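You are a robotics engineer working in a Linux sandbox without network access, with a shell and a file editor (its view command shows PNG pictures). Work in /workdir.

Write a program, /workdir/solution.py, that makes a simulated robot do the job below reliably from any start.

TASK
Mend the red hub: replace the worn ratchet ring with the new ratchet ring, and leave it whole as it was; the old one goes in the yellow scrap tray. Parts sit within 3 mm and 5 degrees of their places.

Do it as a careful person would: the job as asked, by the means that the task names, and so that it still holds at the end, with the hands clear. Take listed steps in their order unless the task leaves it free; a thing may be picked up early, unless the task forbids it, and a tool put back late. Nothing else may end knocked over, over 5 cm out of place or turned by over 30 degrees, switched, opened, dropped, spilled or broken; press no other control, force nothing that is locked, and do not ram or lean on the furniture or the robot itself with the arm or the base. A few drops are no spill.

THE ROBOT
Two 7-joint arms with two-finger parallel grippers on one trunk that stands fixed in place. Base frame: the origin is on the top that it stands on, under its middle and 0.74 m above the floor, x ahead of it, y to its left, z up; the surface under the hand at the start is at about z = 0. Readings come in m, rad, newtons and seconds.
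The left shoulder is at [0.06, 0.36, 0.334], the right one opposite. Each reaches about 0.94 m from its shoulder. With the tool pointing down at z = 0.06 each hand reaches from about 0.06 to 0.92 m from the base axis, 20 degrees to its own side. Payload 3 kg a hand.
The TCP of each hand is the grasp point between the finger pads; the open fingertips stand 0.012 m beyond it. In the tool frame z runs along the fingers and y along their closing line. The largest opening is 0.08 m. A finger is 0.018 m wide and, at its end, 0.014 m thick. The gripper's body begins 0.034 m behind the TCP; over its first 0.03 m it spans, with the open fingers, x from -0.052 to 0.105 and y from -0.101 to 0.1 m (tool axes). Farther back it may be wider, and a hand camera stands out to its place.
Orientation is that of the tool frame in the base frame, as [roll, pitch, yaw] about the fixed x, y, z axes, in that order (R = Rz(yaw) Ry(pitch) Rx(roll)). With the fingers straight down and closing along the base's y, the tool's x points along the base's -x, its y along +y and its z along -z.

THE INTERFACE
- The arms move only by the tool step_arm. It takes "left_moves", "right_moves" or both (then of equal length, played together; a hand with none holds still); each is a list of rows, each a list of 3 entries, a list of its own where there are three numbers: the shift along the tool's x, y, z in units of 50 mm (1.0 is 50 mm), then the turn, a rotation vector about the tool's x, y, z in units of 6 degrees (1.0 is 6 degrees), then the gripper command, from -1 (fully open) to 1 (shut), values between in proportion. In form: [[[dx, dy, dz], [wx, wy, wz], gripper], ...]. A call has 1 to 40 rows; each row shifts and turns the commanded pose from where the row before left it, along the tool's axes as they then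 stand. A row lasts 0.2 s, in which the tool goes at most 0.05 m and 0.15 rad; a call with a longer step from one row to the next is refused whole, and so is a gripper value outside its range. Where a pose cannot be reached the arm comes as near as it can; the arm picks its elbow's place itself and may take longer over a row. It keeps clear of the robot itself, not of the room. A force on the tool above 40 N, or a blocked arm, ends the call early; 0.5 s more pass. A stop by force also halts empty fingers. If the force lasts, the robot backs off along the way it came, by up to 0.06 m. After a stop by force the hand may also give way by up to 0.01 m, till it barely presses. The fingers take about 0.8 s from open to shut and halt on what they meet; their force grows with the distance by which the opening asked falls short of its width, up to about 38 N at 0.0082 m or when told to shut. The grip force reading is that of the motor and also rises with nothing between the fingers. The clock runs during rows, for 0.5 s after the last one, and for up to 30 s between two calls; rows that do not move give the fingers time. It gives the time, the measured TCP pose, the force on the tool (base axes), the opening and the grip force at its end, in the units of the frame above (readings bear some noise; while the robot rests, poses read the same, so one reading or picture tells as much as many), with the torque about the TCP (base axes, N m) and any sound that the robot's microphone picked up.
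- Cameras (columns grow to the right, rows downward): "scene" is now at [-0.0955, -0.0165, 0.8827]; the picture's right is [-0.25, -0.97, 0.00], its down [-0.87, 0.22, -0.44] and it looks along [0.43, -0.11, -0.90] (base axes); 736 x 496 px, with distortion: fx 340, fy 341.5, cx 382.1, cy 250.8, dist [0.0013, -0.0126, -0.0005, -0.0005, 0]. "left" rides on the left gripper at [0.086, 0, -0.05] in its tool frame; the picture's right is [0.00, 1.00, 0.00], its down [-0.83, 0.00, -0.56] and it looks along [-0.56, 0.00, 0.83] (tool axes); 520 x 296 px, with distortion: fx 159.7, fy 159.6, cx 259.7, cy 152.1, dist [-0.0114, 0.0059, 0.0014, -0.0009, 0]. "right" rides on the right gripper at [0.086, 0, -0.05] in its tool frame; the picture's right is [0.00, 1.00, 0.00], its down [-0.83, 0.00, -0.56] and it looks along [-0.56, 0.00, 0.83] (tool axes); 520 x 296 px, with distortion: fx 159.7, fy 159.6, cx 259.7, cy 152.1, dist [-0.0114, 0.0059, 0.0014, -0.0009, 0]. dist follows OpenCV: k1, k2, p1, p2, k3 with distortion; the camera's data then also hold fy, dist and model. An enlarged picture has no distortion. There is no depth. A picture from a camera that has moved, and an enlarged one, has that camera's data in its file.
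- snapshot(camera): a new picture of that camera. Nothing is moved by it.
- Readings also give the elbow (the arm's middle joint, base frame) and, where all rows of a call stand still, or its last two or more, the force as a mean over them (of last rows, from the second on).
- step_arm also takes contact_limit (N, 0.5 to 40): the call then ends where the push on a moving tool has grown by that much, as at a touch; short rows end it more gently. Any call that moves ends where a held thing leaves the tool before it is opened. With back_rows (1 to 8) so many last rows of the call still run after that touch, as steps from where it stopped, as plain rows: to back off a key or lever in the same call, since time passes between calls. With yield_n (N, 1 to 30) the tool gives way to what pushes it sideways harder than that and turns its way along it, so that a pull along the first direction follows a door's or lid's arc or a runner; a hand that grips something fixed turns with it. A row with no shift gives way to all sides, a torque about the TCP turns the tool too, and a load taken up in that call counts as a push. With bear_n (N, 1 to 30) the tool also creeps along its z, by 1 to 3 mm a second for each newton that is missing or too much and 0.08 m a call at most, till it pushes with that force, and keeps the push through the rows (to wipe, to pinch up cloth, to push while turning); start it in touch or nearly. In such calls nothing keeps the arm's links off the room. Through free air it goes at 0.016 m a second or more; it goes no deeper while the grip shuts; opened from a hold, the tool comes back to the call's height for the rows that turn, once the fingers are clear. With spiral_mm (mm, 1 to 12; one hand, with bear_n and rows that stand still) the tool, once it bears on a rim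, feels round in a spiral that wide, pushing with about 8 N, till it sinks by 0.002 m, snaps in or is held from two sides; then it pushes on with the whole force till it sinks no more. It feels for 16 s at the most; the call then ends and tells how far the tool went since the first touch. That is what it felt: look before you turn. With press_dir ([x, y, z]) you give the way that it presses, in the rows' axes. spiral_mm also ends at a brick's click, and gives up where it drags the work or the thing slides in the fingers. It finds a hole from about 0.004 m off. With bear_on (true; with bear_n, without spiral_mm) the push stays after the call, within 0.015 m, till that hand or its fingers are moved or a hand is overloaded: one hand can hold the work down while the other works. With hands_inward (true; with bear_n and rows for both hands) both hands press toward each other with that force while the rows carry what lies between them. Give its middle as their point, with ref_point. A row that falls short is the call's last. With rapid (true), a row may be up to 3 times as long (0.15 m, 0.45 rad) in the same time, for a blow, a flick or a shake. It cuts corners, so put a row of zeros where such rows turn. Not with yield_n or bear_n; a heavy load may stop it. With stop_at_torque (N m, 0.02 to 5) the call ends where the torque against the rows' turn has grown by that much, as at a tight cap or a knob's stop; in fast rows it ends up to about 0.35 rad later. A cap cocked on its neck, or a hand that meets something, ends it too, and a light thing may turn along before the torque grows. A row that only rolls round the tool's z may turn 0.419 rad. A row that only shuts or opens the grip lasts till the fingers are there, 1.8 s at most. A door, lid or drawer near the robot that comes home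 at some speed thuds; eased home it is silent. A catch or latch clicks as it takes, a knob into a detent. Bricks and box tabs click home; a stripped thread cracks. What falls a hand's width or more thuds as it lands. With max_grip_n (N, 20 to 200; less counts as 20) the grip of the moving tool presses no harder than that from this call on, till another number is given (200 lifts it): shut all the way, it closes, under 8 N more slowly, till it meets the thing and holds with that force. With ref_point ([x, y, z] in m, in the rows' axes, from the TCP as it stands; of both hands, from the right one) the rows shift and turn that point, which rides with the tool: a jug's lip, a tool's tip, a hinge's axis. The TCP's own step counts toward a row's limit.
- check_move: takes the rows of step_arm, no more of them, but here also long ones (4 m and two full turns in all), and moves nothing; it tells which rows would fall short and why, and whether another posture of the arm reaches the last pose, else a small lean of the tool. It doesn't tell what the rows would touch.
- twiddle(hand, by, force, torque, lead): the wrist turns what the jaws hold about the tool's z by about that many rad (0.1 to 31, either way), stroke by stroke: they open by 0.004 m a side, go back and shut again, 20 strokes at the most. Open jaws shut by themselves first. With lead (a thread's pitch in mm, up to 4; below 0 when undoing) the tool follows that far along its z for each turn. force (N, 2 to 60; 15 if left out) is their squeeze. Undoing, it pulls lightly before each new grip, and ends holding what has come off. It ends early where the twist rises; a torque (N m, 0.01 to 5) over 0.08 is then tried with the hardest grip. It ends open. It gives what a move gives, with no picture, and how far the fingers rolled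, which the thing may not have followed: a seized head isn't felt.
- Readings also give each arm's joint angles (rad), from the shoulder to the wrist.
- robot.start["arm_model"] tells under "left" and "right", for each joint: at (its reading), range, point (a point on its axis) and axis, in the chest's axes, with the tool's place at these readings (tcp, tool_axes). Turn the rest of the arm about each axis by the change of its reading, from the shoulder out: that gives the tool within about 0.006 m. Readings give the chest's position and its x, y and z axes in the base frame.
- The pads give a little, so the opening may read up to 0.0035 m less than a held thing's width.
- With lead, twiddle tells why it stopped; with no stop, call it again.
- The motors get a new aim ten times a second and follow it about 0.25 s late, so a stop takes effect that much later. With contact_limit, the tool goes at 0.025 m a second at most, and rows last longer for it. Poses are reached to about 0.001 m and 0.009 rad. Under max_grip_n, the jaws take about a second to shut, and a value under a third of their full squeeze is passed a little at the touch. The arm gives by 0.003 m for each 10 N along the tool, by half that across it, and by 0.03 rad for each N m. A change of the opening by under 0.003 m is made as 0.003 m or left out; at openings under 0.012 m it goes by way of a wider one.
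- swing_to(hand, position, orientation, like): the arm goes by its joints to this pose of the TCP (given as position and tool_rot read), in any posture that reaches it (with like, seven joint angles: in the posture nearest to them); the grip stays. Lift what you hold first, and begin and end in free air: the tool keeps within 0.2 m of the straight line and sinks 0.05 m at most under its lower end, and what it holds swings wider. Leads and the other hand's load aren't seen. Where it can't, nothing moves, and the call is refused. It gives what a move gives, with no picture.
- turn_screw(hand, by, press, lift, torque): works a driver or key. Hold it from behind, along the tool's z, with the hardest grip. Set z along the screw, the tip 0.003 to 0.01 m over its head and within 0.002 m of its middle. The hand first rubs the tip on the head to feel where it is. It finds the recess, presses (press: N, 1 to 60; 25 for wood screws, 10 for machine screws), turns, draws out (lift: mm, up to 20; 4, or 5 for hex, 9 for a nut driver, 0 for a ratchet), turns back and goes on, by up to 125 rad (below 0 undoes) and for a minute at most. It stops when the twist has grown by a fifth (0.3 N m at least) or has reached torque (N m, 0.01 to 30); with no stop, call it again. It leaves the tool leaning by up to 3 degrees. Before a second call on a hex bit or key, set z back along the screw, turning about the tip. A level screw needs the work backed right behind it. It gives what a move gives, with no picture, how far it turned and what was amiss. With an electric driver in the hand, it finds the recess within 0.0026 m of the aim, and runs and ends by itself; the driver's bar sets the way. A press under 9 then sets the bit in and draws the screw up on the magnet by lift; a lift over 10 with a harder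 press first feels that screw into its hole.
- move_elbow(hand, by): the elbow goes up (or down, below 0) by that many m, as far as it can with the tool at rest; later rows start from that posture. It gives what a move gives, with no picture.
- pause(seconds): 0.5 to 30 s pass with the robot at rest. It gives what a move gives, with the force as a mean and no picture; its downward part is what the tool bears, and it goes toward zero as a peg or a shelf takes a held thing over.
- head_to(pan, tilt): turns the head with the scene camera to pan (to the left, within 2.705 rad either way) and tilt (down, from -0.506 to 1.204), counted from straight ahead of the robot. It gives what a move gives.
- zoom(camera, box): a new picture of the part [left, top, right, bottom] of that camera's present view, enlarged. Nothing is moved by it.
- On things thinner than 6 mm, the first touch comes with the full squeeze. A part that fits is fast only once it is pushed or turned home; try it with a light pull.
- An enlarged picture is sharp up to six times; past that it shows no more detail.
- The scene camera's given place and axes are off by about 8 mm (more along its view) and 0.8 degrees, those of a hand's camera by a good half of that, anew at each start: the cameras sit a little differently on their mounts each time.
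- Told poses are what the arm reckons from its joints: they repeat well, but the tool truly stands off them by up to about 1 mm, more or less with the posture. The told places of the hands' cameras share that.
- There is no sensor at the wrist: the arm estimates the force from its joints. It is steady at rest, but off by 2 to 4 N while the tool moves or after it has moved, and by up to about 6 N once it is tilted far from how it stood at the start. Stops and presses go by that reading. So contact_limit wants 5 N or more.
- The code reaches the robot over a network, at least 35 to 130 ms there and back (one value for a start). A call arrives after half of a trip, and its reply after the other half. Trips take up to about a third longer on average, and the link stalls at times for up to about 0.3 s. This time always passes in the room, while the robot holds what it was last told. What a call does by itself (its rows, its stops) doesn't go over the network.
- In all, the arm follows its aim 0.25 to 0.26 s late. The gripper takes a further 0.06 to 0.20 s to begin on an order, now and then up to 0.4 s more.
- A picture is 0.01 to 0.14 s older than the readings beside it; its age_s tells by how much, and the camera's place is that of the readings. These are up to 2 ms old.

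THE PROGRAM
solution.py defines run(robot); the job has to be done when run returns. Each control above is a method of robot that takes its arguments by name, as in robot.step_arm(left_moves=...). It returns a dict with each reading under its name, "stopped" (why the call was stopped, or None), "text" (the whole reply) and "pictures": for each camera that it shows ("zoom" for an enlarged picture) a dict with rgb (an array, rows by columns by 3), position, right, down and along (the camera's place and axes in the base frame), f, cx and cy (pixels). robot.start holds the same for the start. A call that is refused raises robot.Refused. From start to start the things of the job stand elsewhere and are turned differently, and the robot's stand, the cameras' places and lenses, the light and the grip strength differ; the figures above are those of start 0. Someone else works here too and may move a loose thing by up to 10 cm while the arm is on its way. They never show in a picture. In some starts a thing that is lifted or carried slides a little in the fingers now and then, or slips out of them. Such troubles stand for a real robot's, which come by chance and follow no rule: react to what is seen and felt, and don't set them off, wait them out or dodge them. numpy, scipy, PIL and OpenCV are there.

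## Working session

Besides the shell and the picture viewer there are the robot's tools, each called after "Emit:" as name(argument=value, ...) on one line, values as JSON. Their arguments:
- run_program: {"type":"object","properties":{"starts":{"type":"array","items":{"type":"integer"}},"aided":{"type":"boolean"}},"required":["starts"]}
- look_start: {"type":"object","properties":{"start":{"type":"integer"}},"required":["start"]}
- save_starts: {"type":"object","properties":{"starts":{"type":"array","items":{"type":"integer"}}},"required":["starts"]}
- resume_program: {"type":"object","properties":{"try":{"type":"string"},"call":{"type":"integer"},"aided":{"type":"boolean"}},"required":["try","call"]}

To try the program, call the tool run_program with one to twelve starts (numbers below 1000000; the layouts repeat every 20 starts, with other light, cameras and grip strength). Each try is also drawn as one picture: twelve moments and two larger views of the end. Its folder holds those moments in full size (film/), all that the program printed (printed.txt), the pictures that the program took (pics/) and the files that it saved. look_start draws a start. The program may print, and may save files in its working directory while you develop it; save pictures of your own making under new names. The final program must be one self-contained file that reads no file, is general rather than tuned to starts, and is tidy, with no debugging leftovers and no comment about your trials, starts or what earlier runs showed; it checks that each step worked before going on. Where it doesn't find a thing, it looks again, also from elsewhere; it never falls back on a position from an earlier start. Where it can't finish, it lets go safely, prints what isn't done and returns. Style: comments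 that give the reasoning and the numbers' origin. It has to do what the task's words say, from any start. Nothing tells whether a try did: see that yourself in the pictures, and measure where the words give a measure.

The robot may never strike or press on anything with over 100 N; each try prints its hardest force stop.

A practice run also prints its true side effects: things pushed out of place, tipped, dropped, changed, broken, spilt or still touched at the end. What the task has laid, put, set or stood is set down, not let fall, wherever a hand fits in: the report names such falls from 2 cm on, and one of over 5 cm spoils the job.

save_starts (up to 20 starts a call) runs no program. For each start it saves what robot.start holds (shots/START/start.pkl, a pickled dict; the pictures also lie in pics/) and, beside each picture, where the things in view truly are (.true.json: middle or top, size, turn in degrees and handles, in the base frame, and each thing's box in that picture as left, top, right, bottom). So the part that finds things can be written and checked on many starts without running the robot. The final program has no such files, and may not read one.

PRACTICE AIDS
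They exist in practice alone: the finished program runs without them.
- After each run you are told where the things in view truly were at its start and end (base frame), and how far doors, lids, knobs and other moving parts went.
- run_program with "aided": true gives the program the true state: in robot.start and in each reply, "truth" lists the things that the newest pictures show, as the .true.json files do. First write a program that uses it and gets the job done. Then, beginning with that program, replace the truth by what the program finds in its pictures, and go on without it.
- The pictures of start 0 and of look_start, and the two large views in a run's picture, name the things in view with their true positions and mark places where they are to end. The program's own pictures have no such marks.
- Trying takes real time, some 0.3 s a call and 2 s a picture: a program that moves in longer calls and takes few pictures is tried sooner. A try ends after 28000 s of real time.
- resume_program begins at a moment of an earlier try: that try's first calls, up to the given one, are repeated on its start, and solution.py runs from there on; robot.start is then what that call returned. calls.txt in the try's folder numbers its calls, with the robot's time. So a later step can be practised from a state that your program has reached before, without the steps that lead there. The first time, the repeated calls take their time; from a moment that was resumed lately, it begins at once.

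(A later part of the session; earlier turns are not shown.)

```bash
cd /workdir && cat src/e_arm.py src/f_bench.py src/g_grips.py
```

```text
# ---------------------------------------------------------------- the arms

OPEN = 0.08         # the largest opening
TIPS = 12 * MM      # from the TCP to the fingertips
PALM = 34 * MM      # from the TCP back to the gripper's body
TOUCH = 6           # N; the force estimate wanders by up to 4 N while the tool moves


def box_points(xs, ys, zs, step=10):
    """Points on the faces of a box that is given in mm."""
    axes = [np.linspace(a, b, int(np.ceil((b - a) / step)) + 1) for a, b in (xs, ys, zs)]
    points = grid(*axes)
    return points[((points == points.min(0)) | (points == points.max(0))).any(1)] * MM


# The gripper in its tool frame: body, a stub, the camera on its bar, the last link.
HAND = np.vstack([box_points((-21, 21), (-102, 102), (-105, -34)),
                  box_points((-53, -21), (-16, 16), (-85, -46)),
                  box_points((21, 108), (-20, 20), (-90, -47)),
                  box_points((-30, 30), (-97, 97), (-152, -105), 15),
                  box_points((-45, 45), (-45, 45), (-200, -105), 15)])
FINGER = np.vstack([box_points((-9, 9), (0, 14), (-6, 12), 5),
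                    box_points((-10, 10), (6, 21), (-20, -8), 7),
                    box_points((-11, 11), (12, 27), (-34, -22), 7)])
# The lower half of a unit ball, for the round housings of wrist and forearm.
BALL = np.vstack([ring_of(np.sin(a), -np.cos(a), 20) for a in np.radians([20, 45, 68, 90])])


def finger_points(opening):
    finger = FINGER + [0, opening / 2, 0]
    return np.vstack([finger, finger * [1, -1, 1]])


def pad_edges(opening):
    """Three straight edges of each pad, as the hand's camera sees them (mm): its
    tip, its far back corner, and the line where black rubber meets grey finger."""
    points, tangents = [], []
    for a, b, count in (((9.26, 2, 9.44), (9.26, 9, 9.44), 12),
                        ((-9.26, 1.5, -5.06), (-9.26, 5, -5.06), 8),
                        ((9.26, 9.36, -3), (9.26, 9.36, 9), 16)):
        for side in ([1, 1, 1], [1, -1, 1]):
            line = (np.linspace(a, b, count) * MM + [0, opening / 2, 0]) * side
            points.append(line)
            tangents.append([(line[-1] - line[0]) / norm(line[-1] - line[0])] * count)
    return np.vstack(points), np.vstack(tangents)


def camera_pose(picture):
    axes = np.transpose([picture[name] for name in ("right", "down", "along")])
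    return frame(Rotation.from_matrix(axes).as_matrix(), picture["position"])


class Arm:
    """One arm with its gripper and its camera."""

    def __init__(self, robot, side, readings):
        self.robot, self.side, self.readings = robot, side, readings
        self.heard = ""
        self.grip = -1.0
        model = robot.start["arm_model"][side]
        chest = frame(np.transpose(readings["chest axes"]), readings["chest position"])
        self.rest, self.limits = np.array(model["at"]), np.array(model["range"])
        self.pivots = carry(chest, model["point"])
        self.axes = np.array(model["axis"]) @ chest[:3, :3].T
        self.axes /= norm(self.axes, axis=1, keepdims=True)
        tool_axes = Rotation.from_matrix(np.transpose(model["tool_axes"])).as_matrix()
        self.rest_tool = chest @ frame(tool_axes, model["tcp"])
        self.shoulder = self.pivots[0]

        picture = robot.start["pictures"][side]
        self.lens = picture["f"], np.array([picture["cx"], picture["cy"]])
        self.size = np.array(picture["rgb"].shape[1::-1], float)
        self.told_mount = self.mount = inv(self.tool) @ camera_pose(picture)
        self.pad_views = []
        self.grey = None

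    def reading(self, name):
        return np.array(self.readings[f"{self.side}_{name}"])

    @property
    def tool(self):
        axes = Rotation.from_euler("xyz", self.reading("tool_rot")).as_matrix()
        return frame(axes, self.reading("position"))

    @property
    def opening(self):
        return float(self.reading("opening"))

    # The arm's own model. The postures are chosen here, so that it is known
    # beforehand where wrist and forearm will be.

    def forward(self, joints):
        """The tool's pose, and each joint's pivot and axis."""
        pose, pivots, axes = np.eye(4), [], []
        for pivot, axis, angle in zip(self.pivots, self.axes, joints - self.rest):
            pivots.append(carry(pose, pivot))
            axes.append(pose[:3, :3] @ axis)
            pose = pose @ turn(*axis * angle)
            pose[:3, 3] = pivots[-1] - pose[:3, :3] @ pivot
        return pose @ self.rest_tool, np.array(pivots), np.array(axes)

    def solve(self, tool):
        """Joint angles for this pose with the elbow straight up (third joint at 0),
        or None if there are none well inside the limits."""
        joints = np.array([0, 0, 0, 2.0, 0, np.pi - 2.0, 0])       # bent, fingers down
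        ahead = tool[:3, 3] - 0.2 * tool[:3, 2] - self.shoulder    # about the wrist
        joints[0] = np.arctan2(ahead[1], ahead[0]) * self.axes[0, 2]
        pose, _, axes = self.forward(joints)
        twist = np.arctan2(pose[:3, 1] @ tool[:3, 0], pose[:3, 0] @ tool[:3, 0])
        joints[6] = twist * np.sign(axes[6] @ pose[:3, 2])
        free = [0, 1, 3, 4, 5, 6]
        for _ in range(25):
            pose, pivots, axes = self.forward(joints)
            error = np.r_[tool[:3, 3] - pose[:3, 3], 0.3 * pose[:3, :3] @ rotvec(inv(pose) @ tool)]
            if norm(error) < MM:
                middle = self.limits[6].mean()
                joints[6] = (joints[6] - middle + np.pi) % (2 * np.pi) - np.pi + middle
                # Nearly stretched (fourth joint under 0.85) the arm cannot follow a line.
                inside = (abs(joints - self.limits.mean(1)) < np.ptp(self.limits, axis=1) / 2 - 0.1)
                return joints if inside.all() and joints[3] > 0.85 else None
            slopes = np.c_[np.cross(axes, pose[:3, 3] - pivots), 0.3 * axes][free]
            step = np.linalg.solve(slopes @ slopes.T + 1e-4 * np.eye(6), slopes @ error)
            joints[free] += step * min(1, 0.5 / abs(step).max())
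        return None

    def link_points(self, joints):
        """The undersides of wrist and forearm, which are 60 mm in radius."""
        tool, pivots, _ = self.forward(joints)
        elbow, wrist, last = pivots[3], pivots[5], carry(tool, [0, 0, -0.207])
        centres = [wrist + (elbow - wrist) * s for s in (0, 0.15, 0.3, 0.5)] + [(wrist + last) / 2]
        return np.vstack([centre + 0.06 * BALL for centre in centres])

    # Moving.

    def took(self, reply):
        self.readings.update(reply)
        self.heard += "".join(x for x in reply["text"].split("\n") if x.startswith("heard"))
        stopped = reply["stopped"] or ""
        if "left the tool" in stopped:
            raise Trouble("the part slipped out of the fingers")
        return stopped

    def step(self, rows, **options):
        for first in range(0, len(rows), 40):
            moves = {f"{self.side}_moves": rows[first:first + 40]}
            stopped = self.took(self.robot.step_arm(**moves, **options))
            if stopped:
                return stopped
        return ""

    def rows(self, goal, pace):
        """The rows for the straight way to goal, at most pace (m) and 0.1 rad each."""
        start = self.tool
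        distance, angle = gap(start, goal)
        count = max(1, int(np.ceil(max(distance / pace, angle / 0.1))))
        poses = [between(start, goal, k / count) for k in range(count + 1)]
        steps = [inv(a) @ b for a, b in zip(poses, poses[1:])]
        return [[(s[:3, 3] / 0.05).tolist(), (rotvec(s) / (6 * DEG)).tolist(), self.grip]
                for s in steps]

    def can_go(self, goal):
        moves = {f"{self.side}_moves": self.rows(goal, 0.02)[:40]}
        return "would fall short: row" not in self.robot.check_move(**moves)["text"]

    def rise(self, height, pace=5 * MM, **options):
        """Straight up (or down) by this much; returns why it stopped early, if it did."""
        return self.step(self.rows(shift(z=height) @ self.tool, pace), **options)

    def settle(self, goal):
        """Take out what is left between the measured pose and goal."""
        for _ in range(3):
            distance, angle = gap(self.tool, goal)
            if distance < 0.3 * MM and angle < 0.3 * DEG:
                break
            self.step(self.rows(goal, 3 * MM))

    def lower(self, z, limit=TOUCH):
        """Down to the height z or to a touch; returns the way that is left. At 10 mm
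        a second the arm stops within 3 mm, or some 10 N, of even a rigid touch."""
        self.rise(z - self.tool[2, 3], 2 * MM, contact_limit=limit)
        return self.tool[2, 3] - z

    def swing(self, tool, joints):
        angles = Rotation.from_matrix(tool[:3, :3]).as_euler("xyz")
        try:
            reply = self.robot.swing_to(hand=self.side, position=tool[:3, 3].tolist(),
                                        orientation=angles.tolist(), like=joints.tolist())
        except self.robot.Refused:
            return False
        return not self.took(reply) and gap(self.tool, tool)[0] < 10 * MM

    def open_to(self, opening):
        self.grip = float(np.clip(1 - 2 * opening / OPEN, -1, 1))
        self.step([[[0, 0, 0], [0, 0, 0], self.grip]])

    # Looking.

    def zoom(self, middle, times):
        """The part of the camera's view round this pixel, so many times enlarged."""
        size = self.size / np.clip(times, 1, 6)
        corner = np.clip(middle - size / 2, 0, self.size - size)
        reply = self.robot.zoom(camera=self.side, box=np.r_[corner, corner + size].tolist())
        view = View(reply["pictures"]["zoom"], self.tool @ self.mount, self.tool)
        view.grey = self.grey
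        return view

    def look_at(self, points, margin):
        """A picture that holds these points, and this much room round them."""
        local = carry(inv(self.tool @ self.mount), points)
        focal, middle = self.lens
        pixels = middle + focal * local[:, :2] / np.maximum(local[:, 2:], 0.03)
        size = np.ptp(pixels, axis=0) + 2 * margin * focal / max(local[:, 2].mean(), 0.03)
        return self.zoom((pixels.min(0) + pixels.max(0)) / 2, (self.size / size).min())

    def pad_model(self, mount):
        return [(view, inv(mount), *edges) for view, edges in self.pad_views]

    def find_mount(self):
        """Find where the camera truly sits, from its view of the pads at two
        openings. It is told only to some 5 mm across its view and 15 mm along it."""
        self.pad_views = []
        for opening in (0.03, OPEN):
            self.open_to(opening)
            edges = pad_edges(self.opening)
            self.pad_views.append((self.look_at(carry(self.tool, edges[0]), 20 * MM), edges))
        moves = grid(span(14 * MM, 0.7 * MM), span(14 * MM, 0.7 * MM), span(27 * MM, 1.5 * MM))
        score = sum(view.agreement(*rest, moves, blur=1.5)
                    for view, *rest in self.pad_model(self.told_mount))
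        six = fit(lambda x: self.pad_model(self.told_mount @ nudge(x)),
                  np.r_[-moves[score.argmax()], 0, 0, 0], MOUNT_SPREAD, prior=np.zeros(6))
        self.mount = self.told_mount @ nudge(six)
        return min(view.agreement(*rest)[0] for view, *rest in self.pad_model(self.mount)) > 0.7


MOUNT_SPREAD = [4 * MM, 4 * MM, 8 * MM, 0.4 * DEG, 0.4 * DEG, 0.4 * DEG]


# ---------------------------------------------------------------- the bench
# The cameras give no depth, but wherever a picture shows bare bench, the whole
# line of sight to it is free. Pictures from several sides thus carve out a map
# of the greatest height that anything can have at each place.

CELL = 4 * MM
CORNER = np.array([-0.1, -0.8])
CELLS = (225, 400)
LEVELS = np.array([2, 6, 10, 15, 21, 27, 33, 40, 50, 65, 80, 100, 120, 140, 160,
                   180, 200, 230, 260, 290, 330]) * MM
PLACES = (CORNER + grid(*map(np.arange, CELLS)) * CELL).reshape(*CELLS, 2)


def cell_of(points):
    cells = np.rint((np.asarray(points)[..., :2] - CORNER) / CELL).astype(int)
    return tuple(np.moveaxis(np.clip(cells, 0, np.array(CELLS) - 1), -1, 0))


def away_from(place):
    return norm(PLACES - place[:2], axis=2)


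def disc(radius):
    return cv2.getStructuringElement(cv2.MORPH_ELLIPSE, (2 * int(round(radius)) + 1,) * 2)


def laid_out(view, image, z):
    """An image of this view, laid onto the map's cells at the height z."""
    lens = np.array([[view.focal, 0, view.middle[0]], [0, view.focal, view.middle[1]], [0, 0, 1]])
    cells = [[0, CELL, CORNER[0]], [CELL, 0, CORNER[1]], [0, 0, z], [0, 0, 1]]
    return cv2.warpPerspective(image.astype(np.float32), lens @ inv(view.camera)[:3] @ cells,
                               CELLS[::-1], flags=cv2.INTER_LINEAR | cv2.WARP_INVERSE_MAP)


def mean_of(views, images, z):
    """The mean of the images over those views that show each cell."""
    count = sum(laid_out(view, np.ones(view.rgb.shape[:2]), z) for view in views)
    return sum(laid_out(*pair, z) for pair in zip(views, images)) / np.maximum(count, 1)


def peaks(image, apart, least):
    """The places of a map's highest values, best first and this far apart."""
    image = image.copy()
    while image.max() > least:
        place = PLACES[np.unravel_index(image.argmax(), CELLS)]
        image[away_from(place) < apart] = 0
        yield place


def plain(view):
    """Where a picture has no edges. Shadows are soft and do not count."""
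    slope = cv2.GaussianBlur(view.slope, (0, 0), 1.0)
    return slope < 2.2 * view.grain + 0.003


def bench_grey(views):
    """The commonest colour of plain surfaces in views from above is the bench's."""
    colours = np.vstack([view.smooth[plain(view)] ** 2 + 0.01 for view in views])
    counts, bins = np.histogram(colours[:, 1], np.arange(0.1, 1, 0.04))
    return np.median(colours[abs(colours[:, 1] - bins[counts.argmax()] - 0.02) < 0.04], axis=0)


def bare(view, known=None):
    """Where a picture shows the bench itself: large plain patches of its grey, or
    (given the cells known to be bare) plain patches that mostly lie on those."""
    tint = (view.smooth ** 2 + 0.01) / view.grey
    light = tint.mean(2)
    grey = (abs(tint / light[..., None] - 1).max(2) < 0.1) & (light > 0.15) & (light < 1.3)
    # Opened, so that no patch leaks into a grey thing through a gap in its outline.
    patches = cv2.morphologyEx((plain(view) & grey).astype(np.uint8), cv2.MORPH_OPEN, disc(2))
    count, labels, stats, _ = cv2.connectedComponentsWithStats(patches, connectivity=4)
    good = np.zeros(count, bool)
    for label in np.flatnonzero(stats[1:, cv2.CC_STAT_AREA] > 0.015 * labels.size) + 1:
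        inside = labels == label
        if known is None:
            good[label] = 0.7 < np.median(light[inside]) < 1.15
        else:
            good[label] = known[cell_of(view.on_level(np.argwhere(inside)[::20, ::-1], 0))].mean() > 0.6
    return good[labels]


class Tray:
    """The yellow tray: the pose of its middle on the bench, and its half sides."""

    def __init__(self, pose, half):
        self.pose, self.half = pose, half

    @classmethod
    def find(cls, views):
        """The largest yellow patch, if it fills a rectangle large enough for the job."""
        yellow = mean_of(views, [coloured(view, "gold") for view in views], TRAY_RIM) > 0.55
        yellow = cv2.morphologyEx(yellow.astype(np.uint8), cv2.MORPH_OPEN, disc(5))
        outlines = cv2.findContours(yellow, cv2.RETR_EXTERNAL, cv2.CHAIN_APPROX_NONE)[0]
        if not outlines:
            return None
        outline = max(outlines, key=cv2.contourArea)
        middle, sides, angle = cv2.minAreaRect(outline[:, 0, ::-1].astype(np.float32))
        if min(sides) * CELL < 0.06 or cv2.contourArea(outline) < 0.7 * np.prod(sides):
            return None
        return cls(shift(*(CORNER + np.array(middle) * CELL)) @ turn(z=angle * DEG),
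                   (np.array(sides) + 1) * CELL / 2)

    def depth(self, places):
        """How far inside the rim's outer edge these places lie."""
        local = (np.asarray(places)[..., :2] - self.pose[:2, 3]) @ self.pose[:2, :2]
        return (self.half - abs(local)).min(-1)


class Bench:
    def __init__(self, bases):
        self.free = np.zeros((len(LEVELS), *CELLS), bool)
        self.bases = bases      # of the arms, whose shaded white can pass for the bench
        self.hub = None         # pose of the hub's axis on the bench
        self.tray = None

    def carve(self, view, mask, above=0.0, cells=True):
        """The lines of sight through this mask are free down to the height above."""
        for free, z in zip(self.free, LEVELS):
            if above <= z < view.camera[2, 3] - 0.03:
                free |= (laid_out(view, mask, z) > 0.9) & cells

    def survey(self, views):
        """Start the map afresh. The plate and the tray are of known height, so
        their colours tell of free space too (near them: leaflets have colours also)."""
        self.free[:] = False
        self.tray = Tray.find(views)
        for view in views:
            self.carve(view, bare(view))
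            self.carve(view, coloured(view, "blue"), PLATE_TOP, away_from(self.hub[:3, 3]) < 0.1)
            if self.tray:
                self.carve(view, coloured(view, "gold"), TRAY_RIM, self.tray.depth(PLACES) > -0.03)

    def refine(self, view):
        """A close-up trims the outlines that the survey left too wide."""
        if view.camera[2, 2] < -np.cos(45 * DEG):
            self.carve(view, bare(view, self.free[0]))

    def forget(self, place, radius):
        """What stood here is a part, and parts are kept track of one by one."""
        self.free[:, away_from(place) < radius] = True

    def heights(self, parts=()):
        """The greatest height that anything may have in each cell."""
        # Things stand on the bench: what floats over two free levels is only unseen.
        clear = self.free[:-1] & self.free[1:]
        heights = np.where(clear.any(0), np.r_[0, LEVELS[1:]][clear.argmax(0)], LEVELS[-1])
        for base in self.bases:
            heights[away_from(base) < 0.09] = LEVELS[-1]
        if self.tray:
            depth = self.tray.depth(PLACES)
            heights[depth > 0] = TRAY_RIM
            heights[depth > 8 * MM] = TRAY_FLOOR
        if self.hub is not None:
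            # Over its flange the hub's own shape is known better than the carving shows it.
            out = away_from(self.hub[:3, 3])
            top = np.select([out < 12 * MM, out < 22 * MM], [0.177, 0.161], 0.12)
            heights = np.where(out < 0.032, top, heights)
            heights = np.where((out >= 0.032) & (out < 0.06), np.minimum(heights, 0.12), heights)
        for part in parts:
            corners = carry(part.pose, part.corners())
            outline = cv2.convexHull(np.transpose(cell_of(corners))[:, ::-1].astype(np.int32))
            covered = cv2.fillConvexPoly(np.zeros(CELLS, np.uint8), outline, 1) > 0
            heights[covered] = np.maximum(heights[covered], corners[:, 2].max())
        return heights.astype(np.float32)


class Room:
    """Tells whether the arm fits in. The fingers are placed to the millimetre and
    move slowly near things, so they get a smaller margin than hand and wrist."""

    def __init__(self, heights, finger_margin, margin):
        self.for_fingers = cv2.dilate(heights, disc(finger_margin / CELL)) - 0.5 * MM
        self.for_hand = cv2.dilate(heights, disc(margin / CELL)) + margin / 2

    def overlap(self, fingers=np.zeros((0, 3)), hand=np.zeros((0, 3))):
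        """How deep each of these points lies in things; 0 for those that are clear."""
        return np.r_[self.for_fingers[cell_of(fingers)] - fingers[:, 2],
                     self.for_hand[cell_of(hand)] - hand[:, 2]].clip(0)


def hub_likeness(views):
    """For each cell, how like the hub's axis it looks: a red flange that ends where
    it should, high over a blue plate. Flat drawings of it fail by their parallax."""
    def share(colour, radius, z):
        kernel = disc(radius / CELL) - np.pad(disc(radius / CELL - 1), 1)
        seen = mean_of(views, [coloured(view, colour) for view in views], z)
        return cv2.filter2D(seen, -1, kernel / kernel.sum())
    flange = share("red", 24 * MM, 0.108) - share("red", 40 * MM, 0.108)
    return np.sqrt(flange.clip(0) * share("blue", 40 * MM, PLATE_TOP).clip(0))


# ---------------------------------------------------------------- grips

SPINS = np.array(sorted(range(-165, 181, 15), key=abs)) * DEG      # the least turn first
SLACK = 12 * MM         # the fingers open this much wider than a part
STANDING = 30 * DEG     # a part that leans less is gripped along its axis


def end_grips(part, pose):
    """Tool poses that take a standing part from above."""
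    return [pose @ hand_down((0, 0, part.hold), spin) for spin in SPINS]


def turning_grips(part):
    """Tool poses that take a fallen part across its axis, each with the hand's tilt
    that stands it up. Near the bench the hand can tilt from about -30 to 55 degrees,
    so a part that is upside down is first laid on its side. Best first."""
    axis, fallen = part.pose[:3, 2], lean(part.pose)
    goal = 90 * DEG if fallen > 130 * DEG else 0.0
    # On its side a narrow ring stays up only if it is put down nearly square.
    allowed = 12 * DEG if goal else part.topples - 12 * DEG
    bearings = SPINS[::2] if fallen > 172 * DEG else [np.arctan2(axis[1], axis[0])]
    middle = (part.pose @ part.middle)[:3, 3]
    grips = []
    for bearing, way, tilt in itertools.product(bearings, (1, -1), np.arange(-33, 58, 3) * DEG):
        if way * tilt < -20 * DEG:
            continue
        tool = hand_down(middle, bearing + (way < 0) * np.pi, tilt)
        for short in np.arange(0, allowed, 3 * DEG):
            last = tilt - way * (fallen - goal - short)
            grip = place_pads(part, tool, last) if -36 * DEG < last < 64 * DEG else None
            if grip is not None:
                grips.append((short + 0.1 * max(abs(tilt), abs(last)), grip, last))
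                break
    return [grip[1:] for grip in sorted(grips, key=lambda grip: grip[0])]


def place_pads(part, tool, last):
    """Slide this grip till the pads hold most of the part, while fingers and hand
    stay off the bench both now and at the last tilt. None if they can't."""
    in_hand, corners = inv(tool) @ part.pose, part.corners()
    slides = grid(span(16 * MM, MM), [0], span(20 * MM, MM))
    fits = np.ones(len(slides), bool)
    for up in (tool[2, :3], hand_down((0, 0, 0), 0, last)[2, :3]):
        ground = (carry(in_hand, corners) @ up).min()
        lowest = min((FINGER @ up).min() - 1 * MM, (HAND @ up).min() - 4.5 * MM)
        fits &= slides @ up + lowest > ground
    # The pads, less their rounded rim, on the part's axis where it is as wide as its grip.
    wall = carry(in_hand, np.linspace(*part.wall, 30)[:, None] * [0, 0, 1]) - slides[:, None]
    held = ((abs(wall[..., 0]) < 8 * MM) & (abs(wall[..., 2] - 3 * MM) < 8 * MM)).mean(1)
    held = held * np.ptp(part.wall) * fits - 0.05 * norm(wall.mean(1) - [0, 0, 3 * MM], axis=1)
    return tool @ shift(*slides[held.argmax()]) if held.max() > 4 * MM else None


def resting_poses(part, place):
    """Ways in which a part may lie at this place: standing, fallen, or propped up."""
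    poses = []
    for tipped, count in ((0, 1), (180, 1), (90, 24), (20, 8), (160, 8),
                          (45, 12), (135, 12), (70, 12), (110, 12)):
        if part.any_side and tipped > 90:
            continue
        for bearing in np.linspace(0, 2 * np.pi, count, endpoint=False):
            pose = shift(*place) @ turn(z=bearing) @ turn(y=tipped * DEG) @ inv(part.middle)
            poses.append(part.rested(pose, 0))
    return poses


def levelled(pose):
    """The same pose with its z axis straight up."""
    return shift(*pose[:3, 3]) @ turn(z=np.arctan2(pose[1, 0], pose[0, 0]))
```

```bash
cd /workdir && cat src/h_job.py
```

```text
# ---------------------------------------------------------------- the job

HOVER = 45 * MM         # the last of the way down is made slowly, by feel
ROOMY, TIGHT = (8 * MM, 24 * MM), (0, 8 * MM)       # margins of fingers and hand
ABOVE_HUB = 0.22        # TCP height from which the hub is looked at


class Job:
    def __init__(self, robot):
        self.robot = robot
        self.readings = dict(robot.start)
        self.arms = [Arm(robot, side, self.readings) for side in ("left", "right")]
        self.arm = None         # the arm that is out; the other one is parked
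        self.bench = Bench([arm.shoulder for arm in self.arms])
        self.parts = self.cap, self.body, self.spring, self.worn, self.new = make_parts()
        self.new.where = "bench"
        self.hub_yaw = 0.0
        self.first_survey = {}

    # Getting about.

    def heights(self, without=None):
        return self.bench.heights([part for part in self.parts if part is not without
                                   and part.pose is not None and part.where in ("bench", "tray")])

    def held(self):
        return next((part for part in self.parts if part.where == "hand"), None)

    def travel(self, goal):
        """Up, across at the least height that clears everything, and down to goal."""
        arm, part = self.arm, self.held()
        load = finger_points(arm.opening)
        if part:
            load = np.vstack([load, carry(part.in_hand, part.corners())])
        room = Room(self.heights(), 20 * MM, 24 * MM)

        def clear(joints):
            tool = arm.forward(joints)[0]
            hand = np.vstack([carry(tool, HAND), arm.link_points(joints)])
            return not room.overlap(carry(tool, load) - [0, 0, 20 * MM], hand).any()

        for z in np.arange(max(arm.tool[2, 3], goal[2, 3]), 0.56, 0.02):
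            ends = [arm.solve(shift(z=z - pose[2, 3]) @ pose) for pose in (arm.tool, goal)]
            if ends[0] is None:
                ends[0] = arm.reading("joint angles") if z < arm.tool[2, 3] + MM else None
            if ends[0] is None or ends[1] is None:
                continue
            sweep = abs(ends[1] - ends[0]) * [0.8, 0.7, 0.4, 0.5, 0.25, 0.25, 0.12]   # lever arms
            if all(map(clear, np.linspace(*ends, int(sweep.sum() / 0.02) + 2))):
                break
        else:
            return False
        if z > arm.tool[2, 3] + MM:
            arm.rise(z - arm.tool[2, 3], 25 * MM)
        # In short swings, so that the arm keeps to the way that was checked.
        for joints in np.linspace(*ends, int(sweep.sum() / 0.4) + 2)[1:]:
            if not arm.swing(arm.forward(joints)[0], joints):
                return False
        if gap(arm.tool, goal)[0] > 5 * MM:
            if not arm.can_go(goal) or arm.step(arm.rows(goal, 25 * MM)):
                return False
        return gap(arm.tool, goal)[0] < 10 * MM

    def park(self):
        """High, and turned out to its own side, clear of the other arm and the cameras."""
        side = np.sign(self.arm.shoulder[1])
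        place = self.arm.shoulder[:2] + 0.45 * np.array([np.cos(1.2), side * np.sin(1.2)])
        return self.travel(hand_down((*place, 0.48), side * 1.2))

    def use(self, arm):
        if arm is not self.arm:
            if self.arm and not self.park():
                raise Stuck(f"the {self.arm.side} arm cannot get out of the way")
            self.arm = arm
        if not arm.pad_views:
            # Over the middle of the bench, with light things behind the black pads.
            for yaw in (0, -0.6, 0.6):
                above = hand_down((0.33, arm.shoulder[1] / 3, 0.42), yaw, 25 * DEG)
                if self.travel(above) and arm.find_mount():
                    return
            raise Stuck(f"the {arm.side} camera does not show its own fingers")

    def fitting(self, arm, tools, opening, heights, margins=(ROOMY, TIGHT)):
        """The numbers of those tool poses that the arm can take and has room for."""
        fingers, given = finger_points(opening), set()
        for margin in margins:
            room = Room(heights, *margin)
            for number, tool in enumerate(tools):
                if number in given or room.overlap(carry(tool, fingers), carry(tool, HAND)).any():
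                    continue
                joints = arm.solve(tool)
                if (joints is not None and not room.overlap(hand=arm.link_points(joints)).any()
                        and arm.solve(shift(z=HOVER) @ tool) is not None):
                    given.add(number)
                    yield number

    def heights_at_axle(self):
        """On the axle the fingers pass close by the hub, as the holds provide."""
        heights = self.heights()
        heights[away_from(self.bench.hub[:3, 3]) < 0.033] = 0.108
        return heights

    def hub_hand(self, z, yaw=0.0):
        return hand_down((*self.bench.hub[:2, 3], z), self.hub_yaw + yaw)

    # Finding things.

    def survey(self, around):
        """Look down on the bench from five sides of this place, and map it."""
        arm, views = self.arm, {}
        stations = [(-0.12, 0.13), (0.11, 0.13), (0, 0), (0.11, -0.13), (-0.12, -0.13)]
        for station, offset in enumerate(stations):
            # A tilt of 25 degrees makes the camera look nearly straight down.
            for yaw in SPINS[::3]:
                tool = hand_down((*(around + offset), 0.48), yaw, 25 * DEG) @ shift(-0.086, 0, 0.05)
                if arm.solve(tool) is not None and self.travel(tool):
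                    # Four tiles, 1.2 mm to the pixel, of the view that the fingers leave free.
                    for tile in itertools.product((0.32, 0.68), (0.19, 0.55)):
                        views[arm.side, station, yaw, tile] = arm.zoom(arm.size * tile, 2.6)
                    break
        if not views:
            raise Stuck("the arm cannot get over the bench")
        if arm.grey is None:
            arm.grey = bench_grey(views.values())
            for view in views.values():
                view.grey = arm.grey
        return views

    def hub_sightings(self):
        """Places where the head's camera sees something like the hub, best first."""
        width, height = self.robot.start["pictures"]["scene"]["rgb"].shape[1::-1]
        for pan in (0, -0.5, 0.5):
            self.robot.head_to(pan=pan, tilt=1.15)
            box = [0.2 * width, 0.15 * height, 0.8 * width, 0.75 * height]
            picture = self.robot.zoom(camera="scene", box=box)["pictures"]["zoom"]
            view = View(picture, camera_pose(picture))
            view.grey = bench_grey([view])
            dbg('scene', [(p, hub_likeness([view])[cell_of(p)]) for p in peaks(hub_likeness([view]), 0.08, 0.1)])  #D
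            yield from itertools.islice(peaks(hub_likeness([view]), 0.08, 0.15), 2)

    def find_hub(self):
        """Roughly with the head's camera, better from above, and finely close up."""
        for place in self.hub_sightings():
            # An arm works best about half a metre from its shoulder.
            self.arms.sort(key=lambda arm: abs(norm(place - arm.shoulder[:2]) - 0.5))
            self.use(self.arms[0])
            self.first_survey = self.survey(place)
            views = list(self.first_survey.values())
            likeness = hub_likeness(views) * (away_from(place) < 0.06)
            dbg('survey hub', likeness.max(), PLACES[np.unravel_index(likeness.argmax(), CELLS)])  #D
            if likeness.max() < 0.4:
                continue
            self.surveyed_around = place
            self.bench.hub = shift(*next(peaks(likeness, 0.08, 0)))
            self.bench.survey(views)
            tools = [self.hub_hand(AXLE_TOP - PALM, yaw) for yaw in SPINS]
            for number in self.fitting(self.arm, tools, OPEN, self.heights_at_axle()):
                self.hub_yaw = SPINS[number]
                break
            if self.measure_whole_hub():
                for part in (self.cap, self.body, self.spring, self.worn):
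                    part.pose = self.seat(part)
                return
        raise Stuck("no red hub was found")

    def seat(self, part):
        return self.bench.hub @ shift(z=part.seat) @ turn(z=self.hub_yaw)

    def look_at_hub(self, yaw=0.0):
        if not self.travel(self.hub_hand(ABOVE_HUB, yaw)):
            return None
        outline = np.vstack([ring_of(29 * MM, 0.105), ring_of(15 * MM, 0.18)])
        return self.arm.look_at(carry(self.bench.hub, outline), 10 * MM)

    def measure_whole_hub(self):
        """Fit the hub as seen from three sides. That also shows the camera's tilt,
        which the short pads alone leave uncertain by some 0.4 degrees."""
        arm = self.arm
        shape = Shape(HUB.sections[0] / MM,
                      *[(p.shape.sections[0] + [0, p.seat]) / MM for p in (self.body, self.cap)])
        views = [view for view in map(self.look_at_hub, (0.9, -0.9, 0)) if view]
        if not views:
            return False
        moves = grid(span(12 * MM, MM), span(12 * MM, MM), [0])
        hub, _ = seek(shape, views, [self.bench.hub], moves, [MM, MM, MM, 1e-4], blur=MM)
        edges = [edges_seen(shape, hub, view, None) for view in views]

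        def model(numbers):
            mount, pose = arm.told_mount @ nudge(numbers[:6]), shift(*numbers[6:]) @ hub
            return arm.pad_model(mount) + [(view, inv(view.tool @ mount) @ pose, *e)
                                           for view, e in zip(views, edges)]

        error = inv(arm.told_mount) @ arm.mount
        numbers = fit(model, np.r_[error[:3, 3], rotvec(error), 0, 0, 0],
                      MOUNT_SPREAD + [2 * MM] * 3, reaches=(4, 3, 3, 2, 2), prior=np.zeros(9))
        agreement = np.mean([view.agreement(*rest) for view, *rest in model(numbers)[2:]])
        dbg('whole hub', agreement, hub[:3, 3] + numbers[6:], numbers[:6] * 1000, rotvec(error) * 1000)  #D
        if agreement < 0.3:
            return False
        arm.mount = arm.told_mount @ nudge(numbers[:6])
        self.bench.hub = shift(*hub[:3, 3] + numbers[6:])
        for view in [*self.first_survey.values(), *views]:
            view.camera = view.tool @ arm.mount
        self.bench.survey(list(self.first_survey.values()))
        for view in views:
            self.bench.refine(view)
        return True

    def measure_axle(self):
        """The bare axle shows its place best, and from the very posture that threads it."""
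        self.use(self.arms[0])
        view = self.look_at_hub()
        if view:
            moves = grid(span(2 * MM, 0.5 * MM), span(2 * MM, 0.5 * MM), [0])
            hub, agreement = seek(HUB, [view], [self.bench.hub], moves, [MM, MM, 0.3 * MM, 1e-4])
            dbg('axle', agreement, hub[:3, 3], (hub - self.bench.hub)[:3, 3] * 1000)  #D
            if agreement > 0.4:
                self.bench.hub = shift(*hub[:3, 3])
                return
        raise Stuck("the axle is not bare")

    def check(self, part, pose, within=10 * MM):
        """Look whether the part is about at this pose on the bench; note how it truly is."""
        view = self.arm.look_at(carry(pose, part.corners()), within + 15 * MM)
        moves = grid(span(within, MM), span(within, MM), [0])
        found, agreement = seek(part.shape, [view], [pose], moves, [MM, MM, 0.2 * MM, 0.3 * DEG],
                                self.bench.hub, blur=0.7 * MM)
        part.pose = found if shows(part, found, agreement, [view]) else None
        return part.pose is not None

    def check_axle(self, part):
        """Look whether the part is on the axle, and whether it sits home there."""
        views = [self.look_at_hub()]
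        seat = self.seat(part)
        if not views[0]:
            raise Stuck("the arm cannot get over the hub")
        moves = grid(span(1.5 * MM, 0.5 * MM), span(1.5 * MM, 0.5 * MM), span(MM, MM))
        costs = [0.03 * norm(moves, axis=1) / MM]
        pose, agreement = seek(part.shape, views, [seat], moves, [0.5 * MM] * 3 + [DEG],
                               self.bench.hub, costs)
        off = (pose - seat)[:3, 3]
        dbg('   seat', part.name, off * 1000)  #D
        if (shows(part, pose, agreement, views) and norm(off[:2]) < 2.5 * MM
                and abs(off[2]) < 1.5 * MM and lean(pose) < 3.5 * DEG):
            part.pose, part.where = shift(*off[:2]) @ seat, "hub"
            return True
        # Not home. It may hang anywhere up the axle, also askew: that takes two views.
        views += [view for view in [self.look_at_hub(1.2) or self.look_at_hub(-1.2)] if view]
        askew = [turn(*np.array([np.cos(a), np.sin(a)]) * tip * DEG)
                 for tip in (12, 25) for a in np.arange(8) * np.pi / 4]
        guesses = [shift(z=z - part.seat) @ seat @ part.middle @ tipped @ inv(part.middle)
                   for z in np.arange(part.seat + 4 * MM, AXLE_TOP + 5 * MM, 10 * MM)
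                   for tipped in [np.eye(4), *askew]]
        moves = grid(span(3 * MM, 1.5 * MM), span(3 * MM, 1.5 * MM), span(5 * MM, MM))
        pose, agreement = seek(part.shape, views, guesses, moves, [MM] * 3 + [3 * DEG],
                               self.bench.hub, blur=0.7 * MM, tries=6)
        found = shows(part, pose, agreement, views)
        part.pose, part.where = (pose, "axle") if found else (None, "bench")
        return found

    def inspect(self, part, place):
        """Look at this place from two sides, and see whether the part lies there, and how."""
        views = []
        for arm in sorted(self.arms, key=lambda arm: arm is not self.arm):
            for z in (0.08, 0.14, 0.22, 0.32):
                # Back from the place, so that it shows 35 degrees off the vertical.
                back = min(0.7 * (z + 0.05) - 0.086, 0.07)
                tools = [shift(*place) @ turn(z=yaw) @ hand_down((-back, 0, z)) for yaw in SPINS]
                for number in self.fitting(arm, tools, OPEN, self.heights(), [ROOMY]):
                    tool = tools[number]
                    if any(gap(tool, view.tool)[1] < 70 * DEG for view in views):
                        continue
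                    if self.hidden(np.r_[place, 0.01], carry(tool @ arm.mount, [0, 0, 0])):
                        continue
                    self.use(arm)
                    if self.travel(tool):
                        arm.open_to(OPEN)
                        views.append(arm.look_at(shift(*place, part.height / 2)[None, :3, 3], 0.055))
                        self.bench.refine(views[-1])
                    if len(views) == 2:
                        return self.identify(part, place, views)
        return bool(views) and self.identify(part, place, views)

    def hidden(self, point, eye):
        """Whether the hub stands in the line of sight from eye to this point."""
        way = carry(inv(self.bench.hub), np.linspace(point, eye, 40)[3:])
        return ((norm(way[:, :2], axis=1) < 0.04) & (way[:, 2] < 0.18)).any()

    def identify(self, part, place, views):
        moves = grid(span(18 * MM, 2 * MM), span(18 * MM, 2 * MM), [0, TRAY_FLOOR, PLATE_TOP])
        pose, agreement = seek(part.shape, views, resting_poses(part, place), moves,
                               [2 * MM] * 3 + [5 * DEG], blur=1.2 * MM, tries=12)
        if not shows(part, pose, agreement, views):
            return False
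        if lean(pose) < 6 * DEG:
            pose = levelled(pose)
            if abs(pose[2, 3]) < 2 * MM:
                pose[2, 3] = 0
        part.pose, part.where = pose, "bench"
        self.bench.forget((pose @ part.middle)[:3, 3], part.shape.radius + 8 * MM)
        return True

    def likely_places(self, part, views):
        """Where the survey shows the part's colour; for a part of the hub, only where
        the bench has changed since the first survey, as much else is grey or black."""
        images = []
        for key, view in views.items():
            image, before = coloured(view, part.colour), self.first_survey.get(key)
            if before and before is not view:
                image = image * changed(view, before)
            images.append(image)
        seen = mean_of(list(views.values()), images, part.height / 2)
        patch = disc(part.shape.radius / CELL)
        seen = cv2.filter2D(seen, -1, patch / patch.sum())
        if views is self.first_survey and self.bench.tray:
            seen[self.bench.tray.depth(PLACES) > -0.02] = 0
        for other in self.parts:
            if other.pose is not None and other.where in ("bench", "tray"):
                seen[away_from(other.pose[:3, 3]) < 0.02] *= 0.2
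        dbg('likely', part.name, [(p, seen[cell_of(p)]) for p in itertools.islice(peaks(seen, 0.04, 0.02), 6)])  #D
        return itertools.islice(peaks(seen, 0.04, 0.04), 6)

    def resurvey(self):
        views = self.survey(self.surveyed_around)
        self.bench.survey(list(views.values()))
        for part in self.parts:
            if part.pose is not None and part.where == "bench":
                self.bench.forget(part.pose[:3, 3], part.shape.radius + 8 * MM)
        return views

    def search(self, part):
        print(f"looking for the {part.name}")
        self.use(self.arms[0])
        if part.where in ("axle", "hub") and self.check_axle(part):
            return
        views = self.resurvey()
        if not any(self.inspect(part, place) for place in self.likely_places(part, views)):
            raise Trouble(f"the {part.name} was not found")
```

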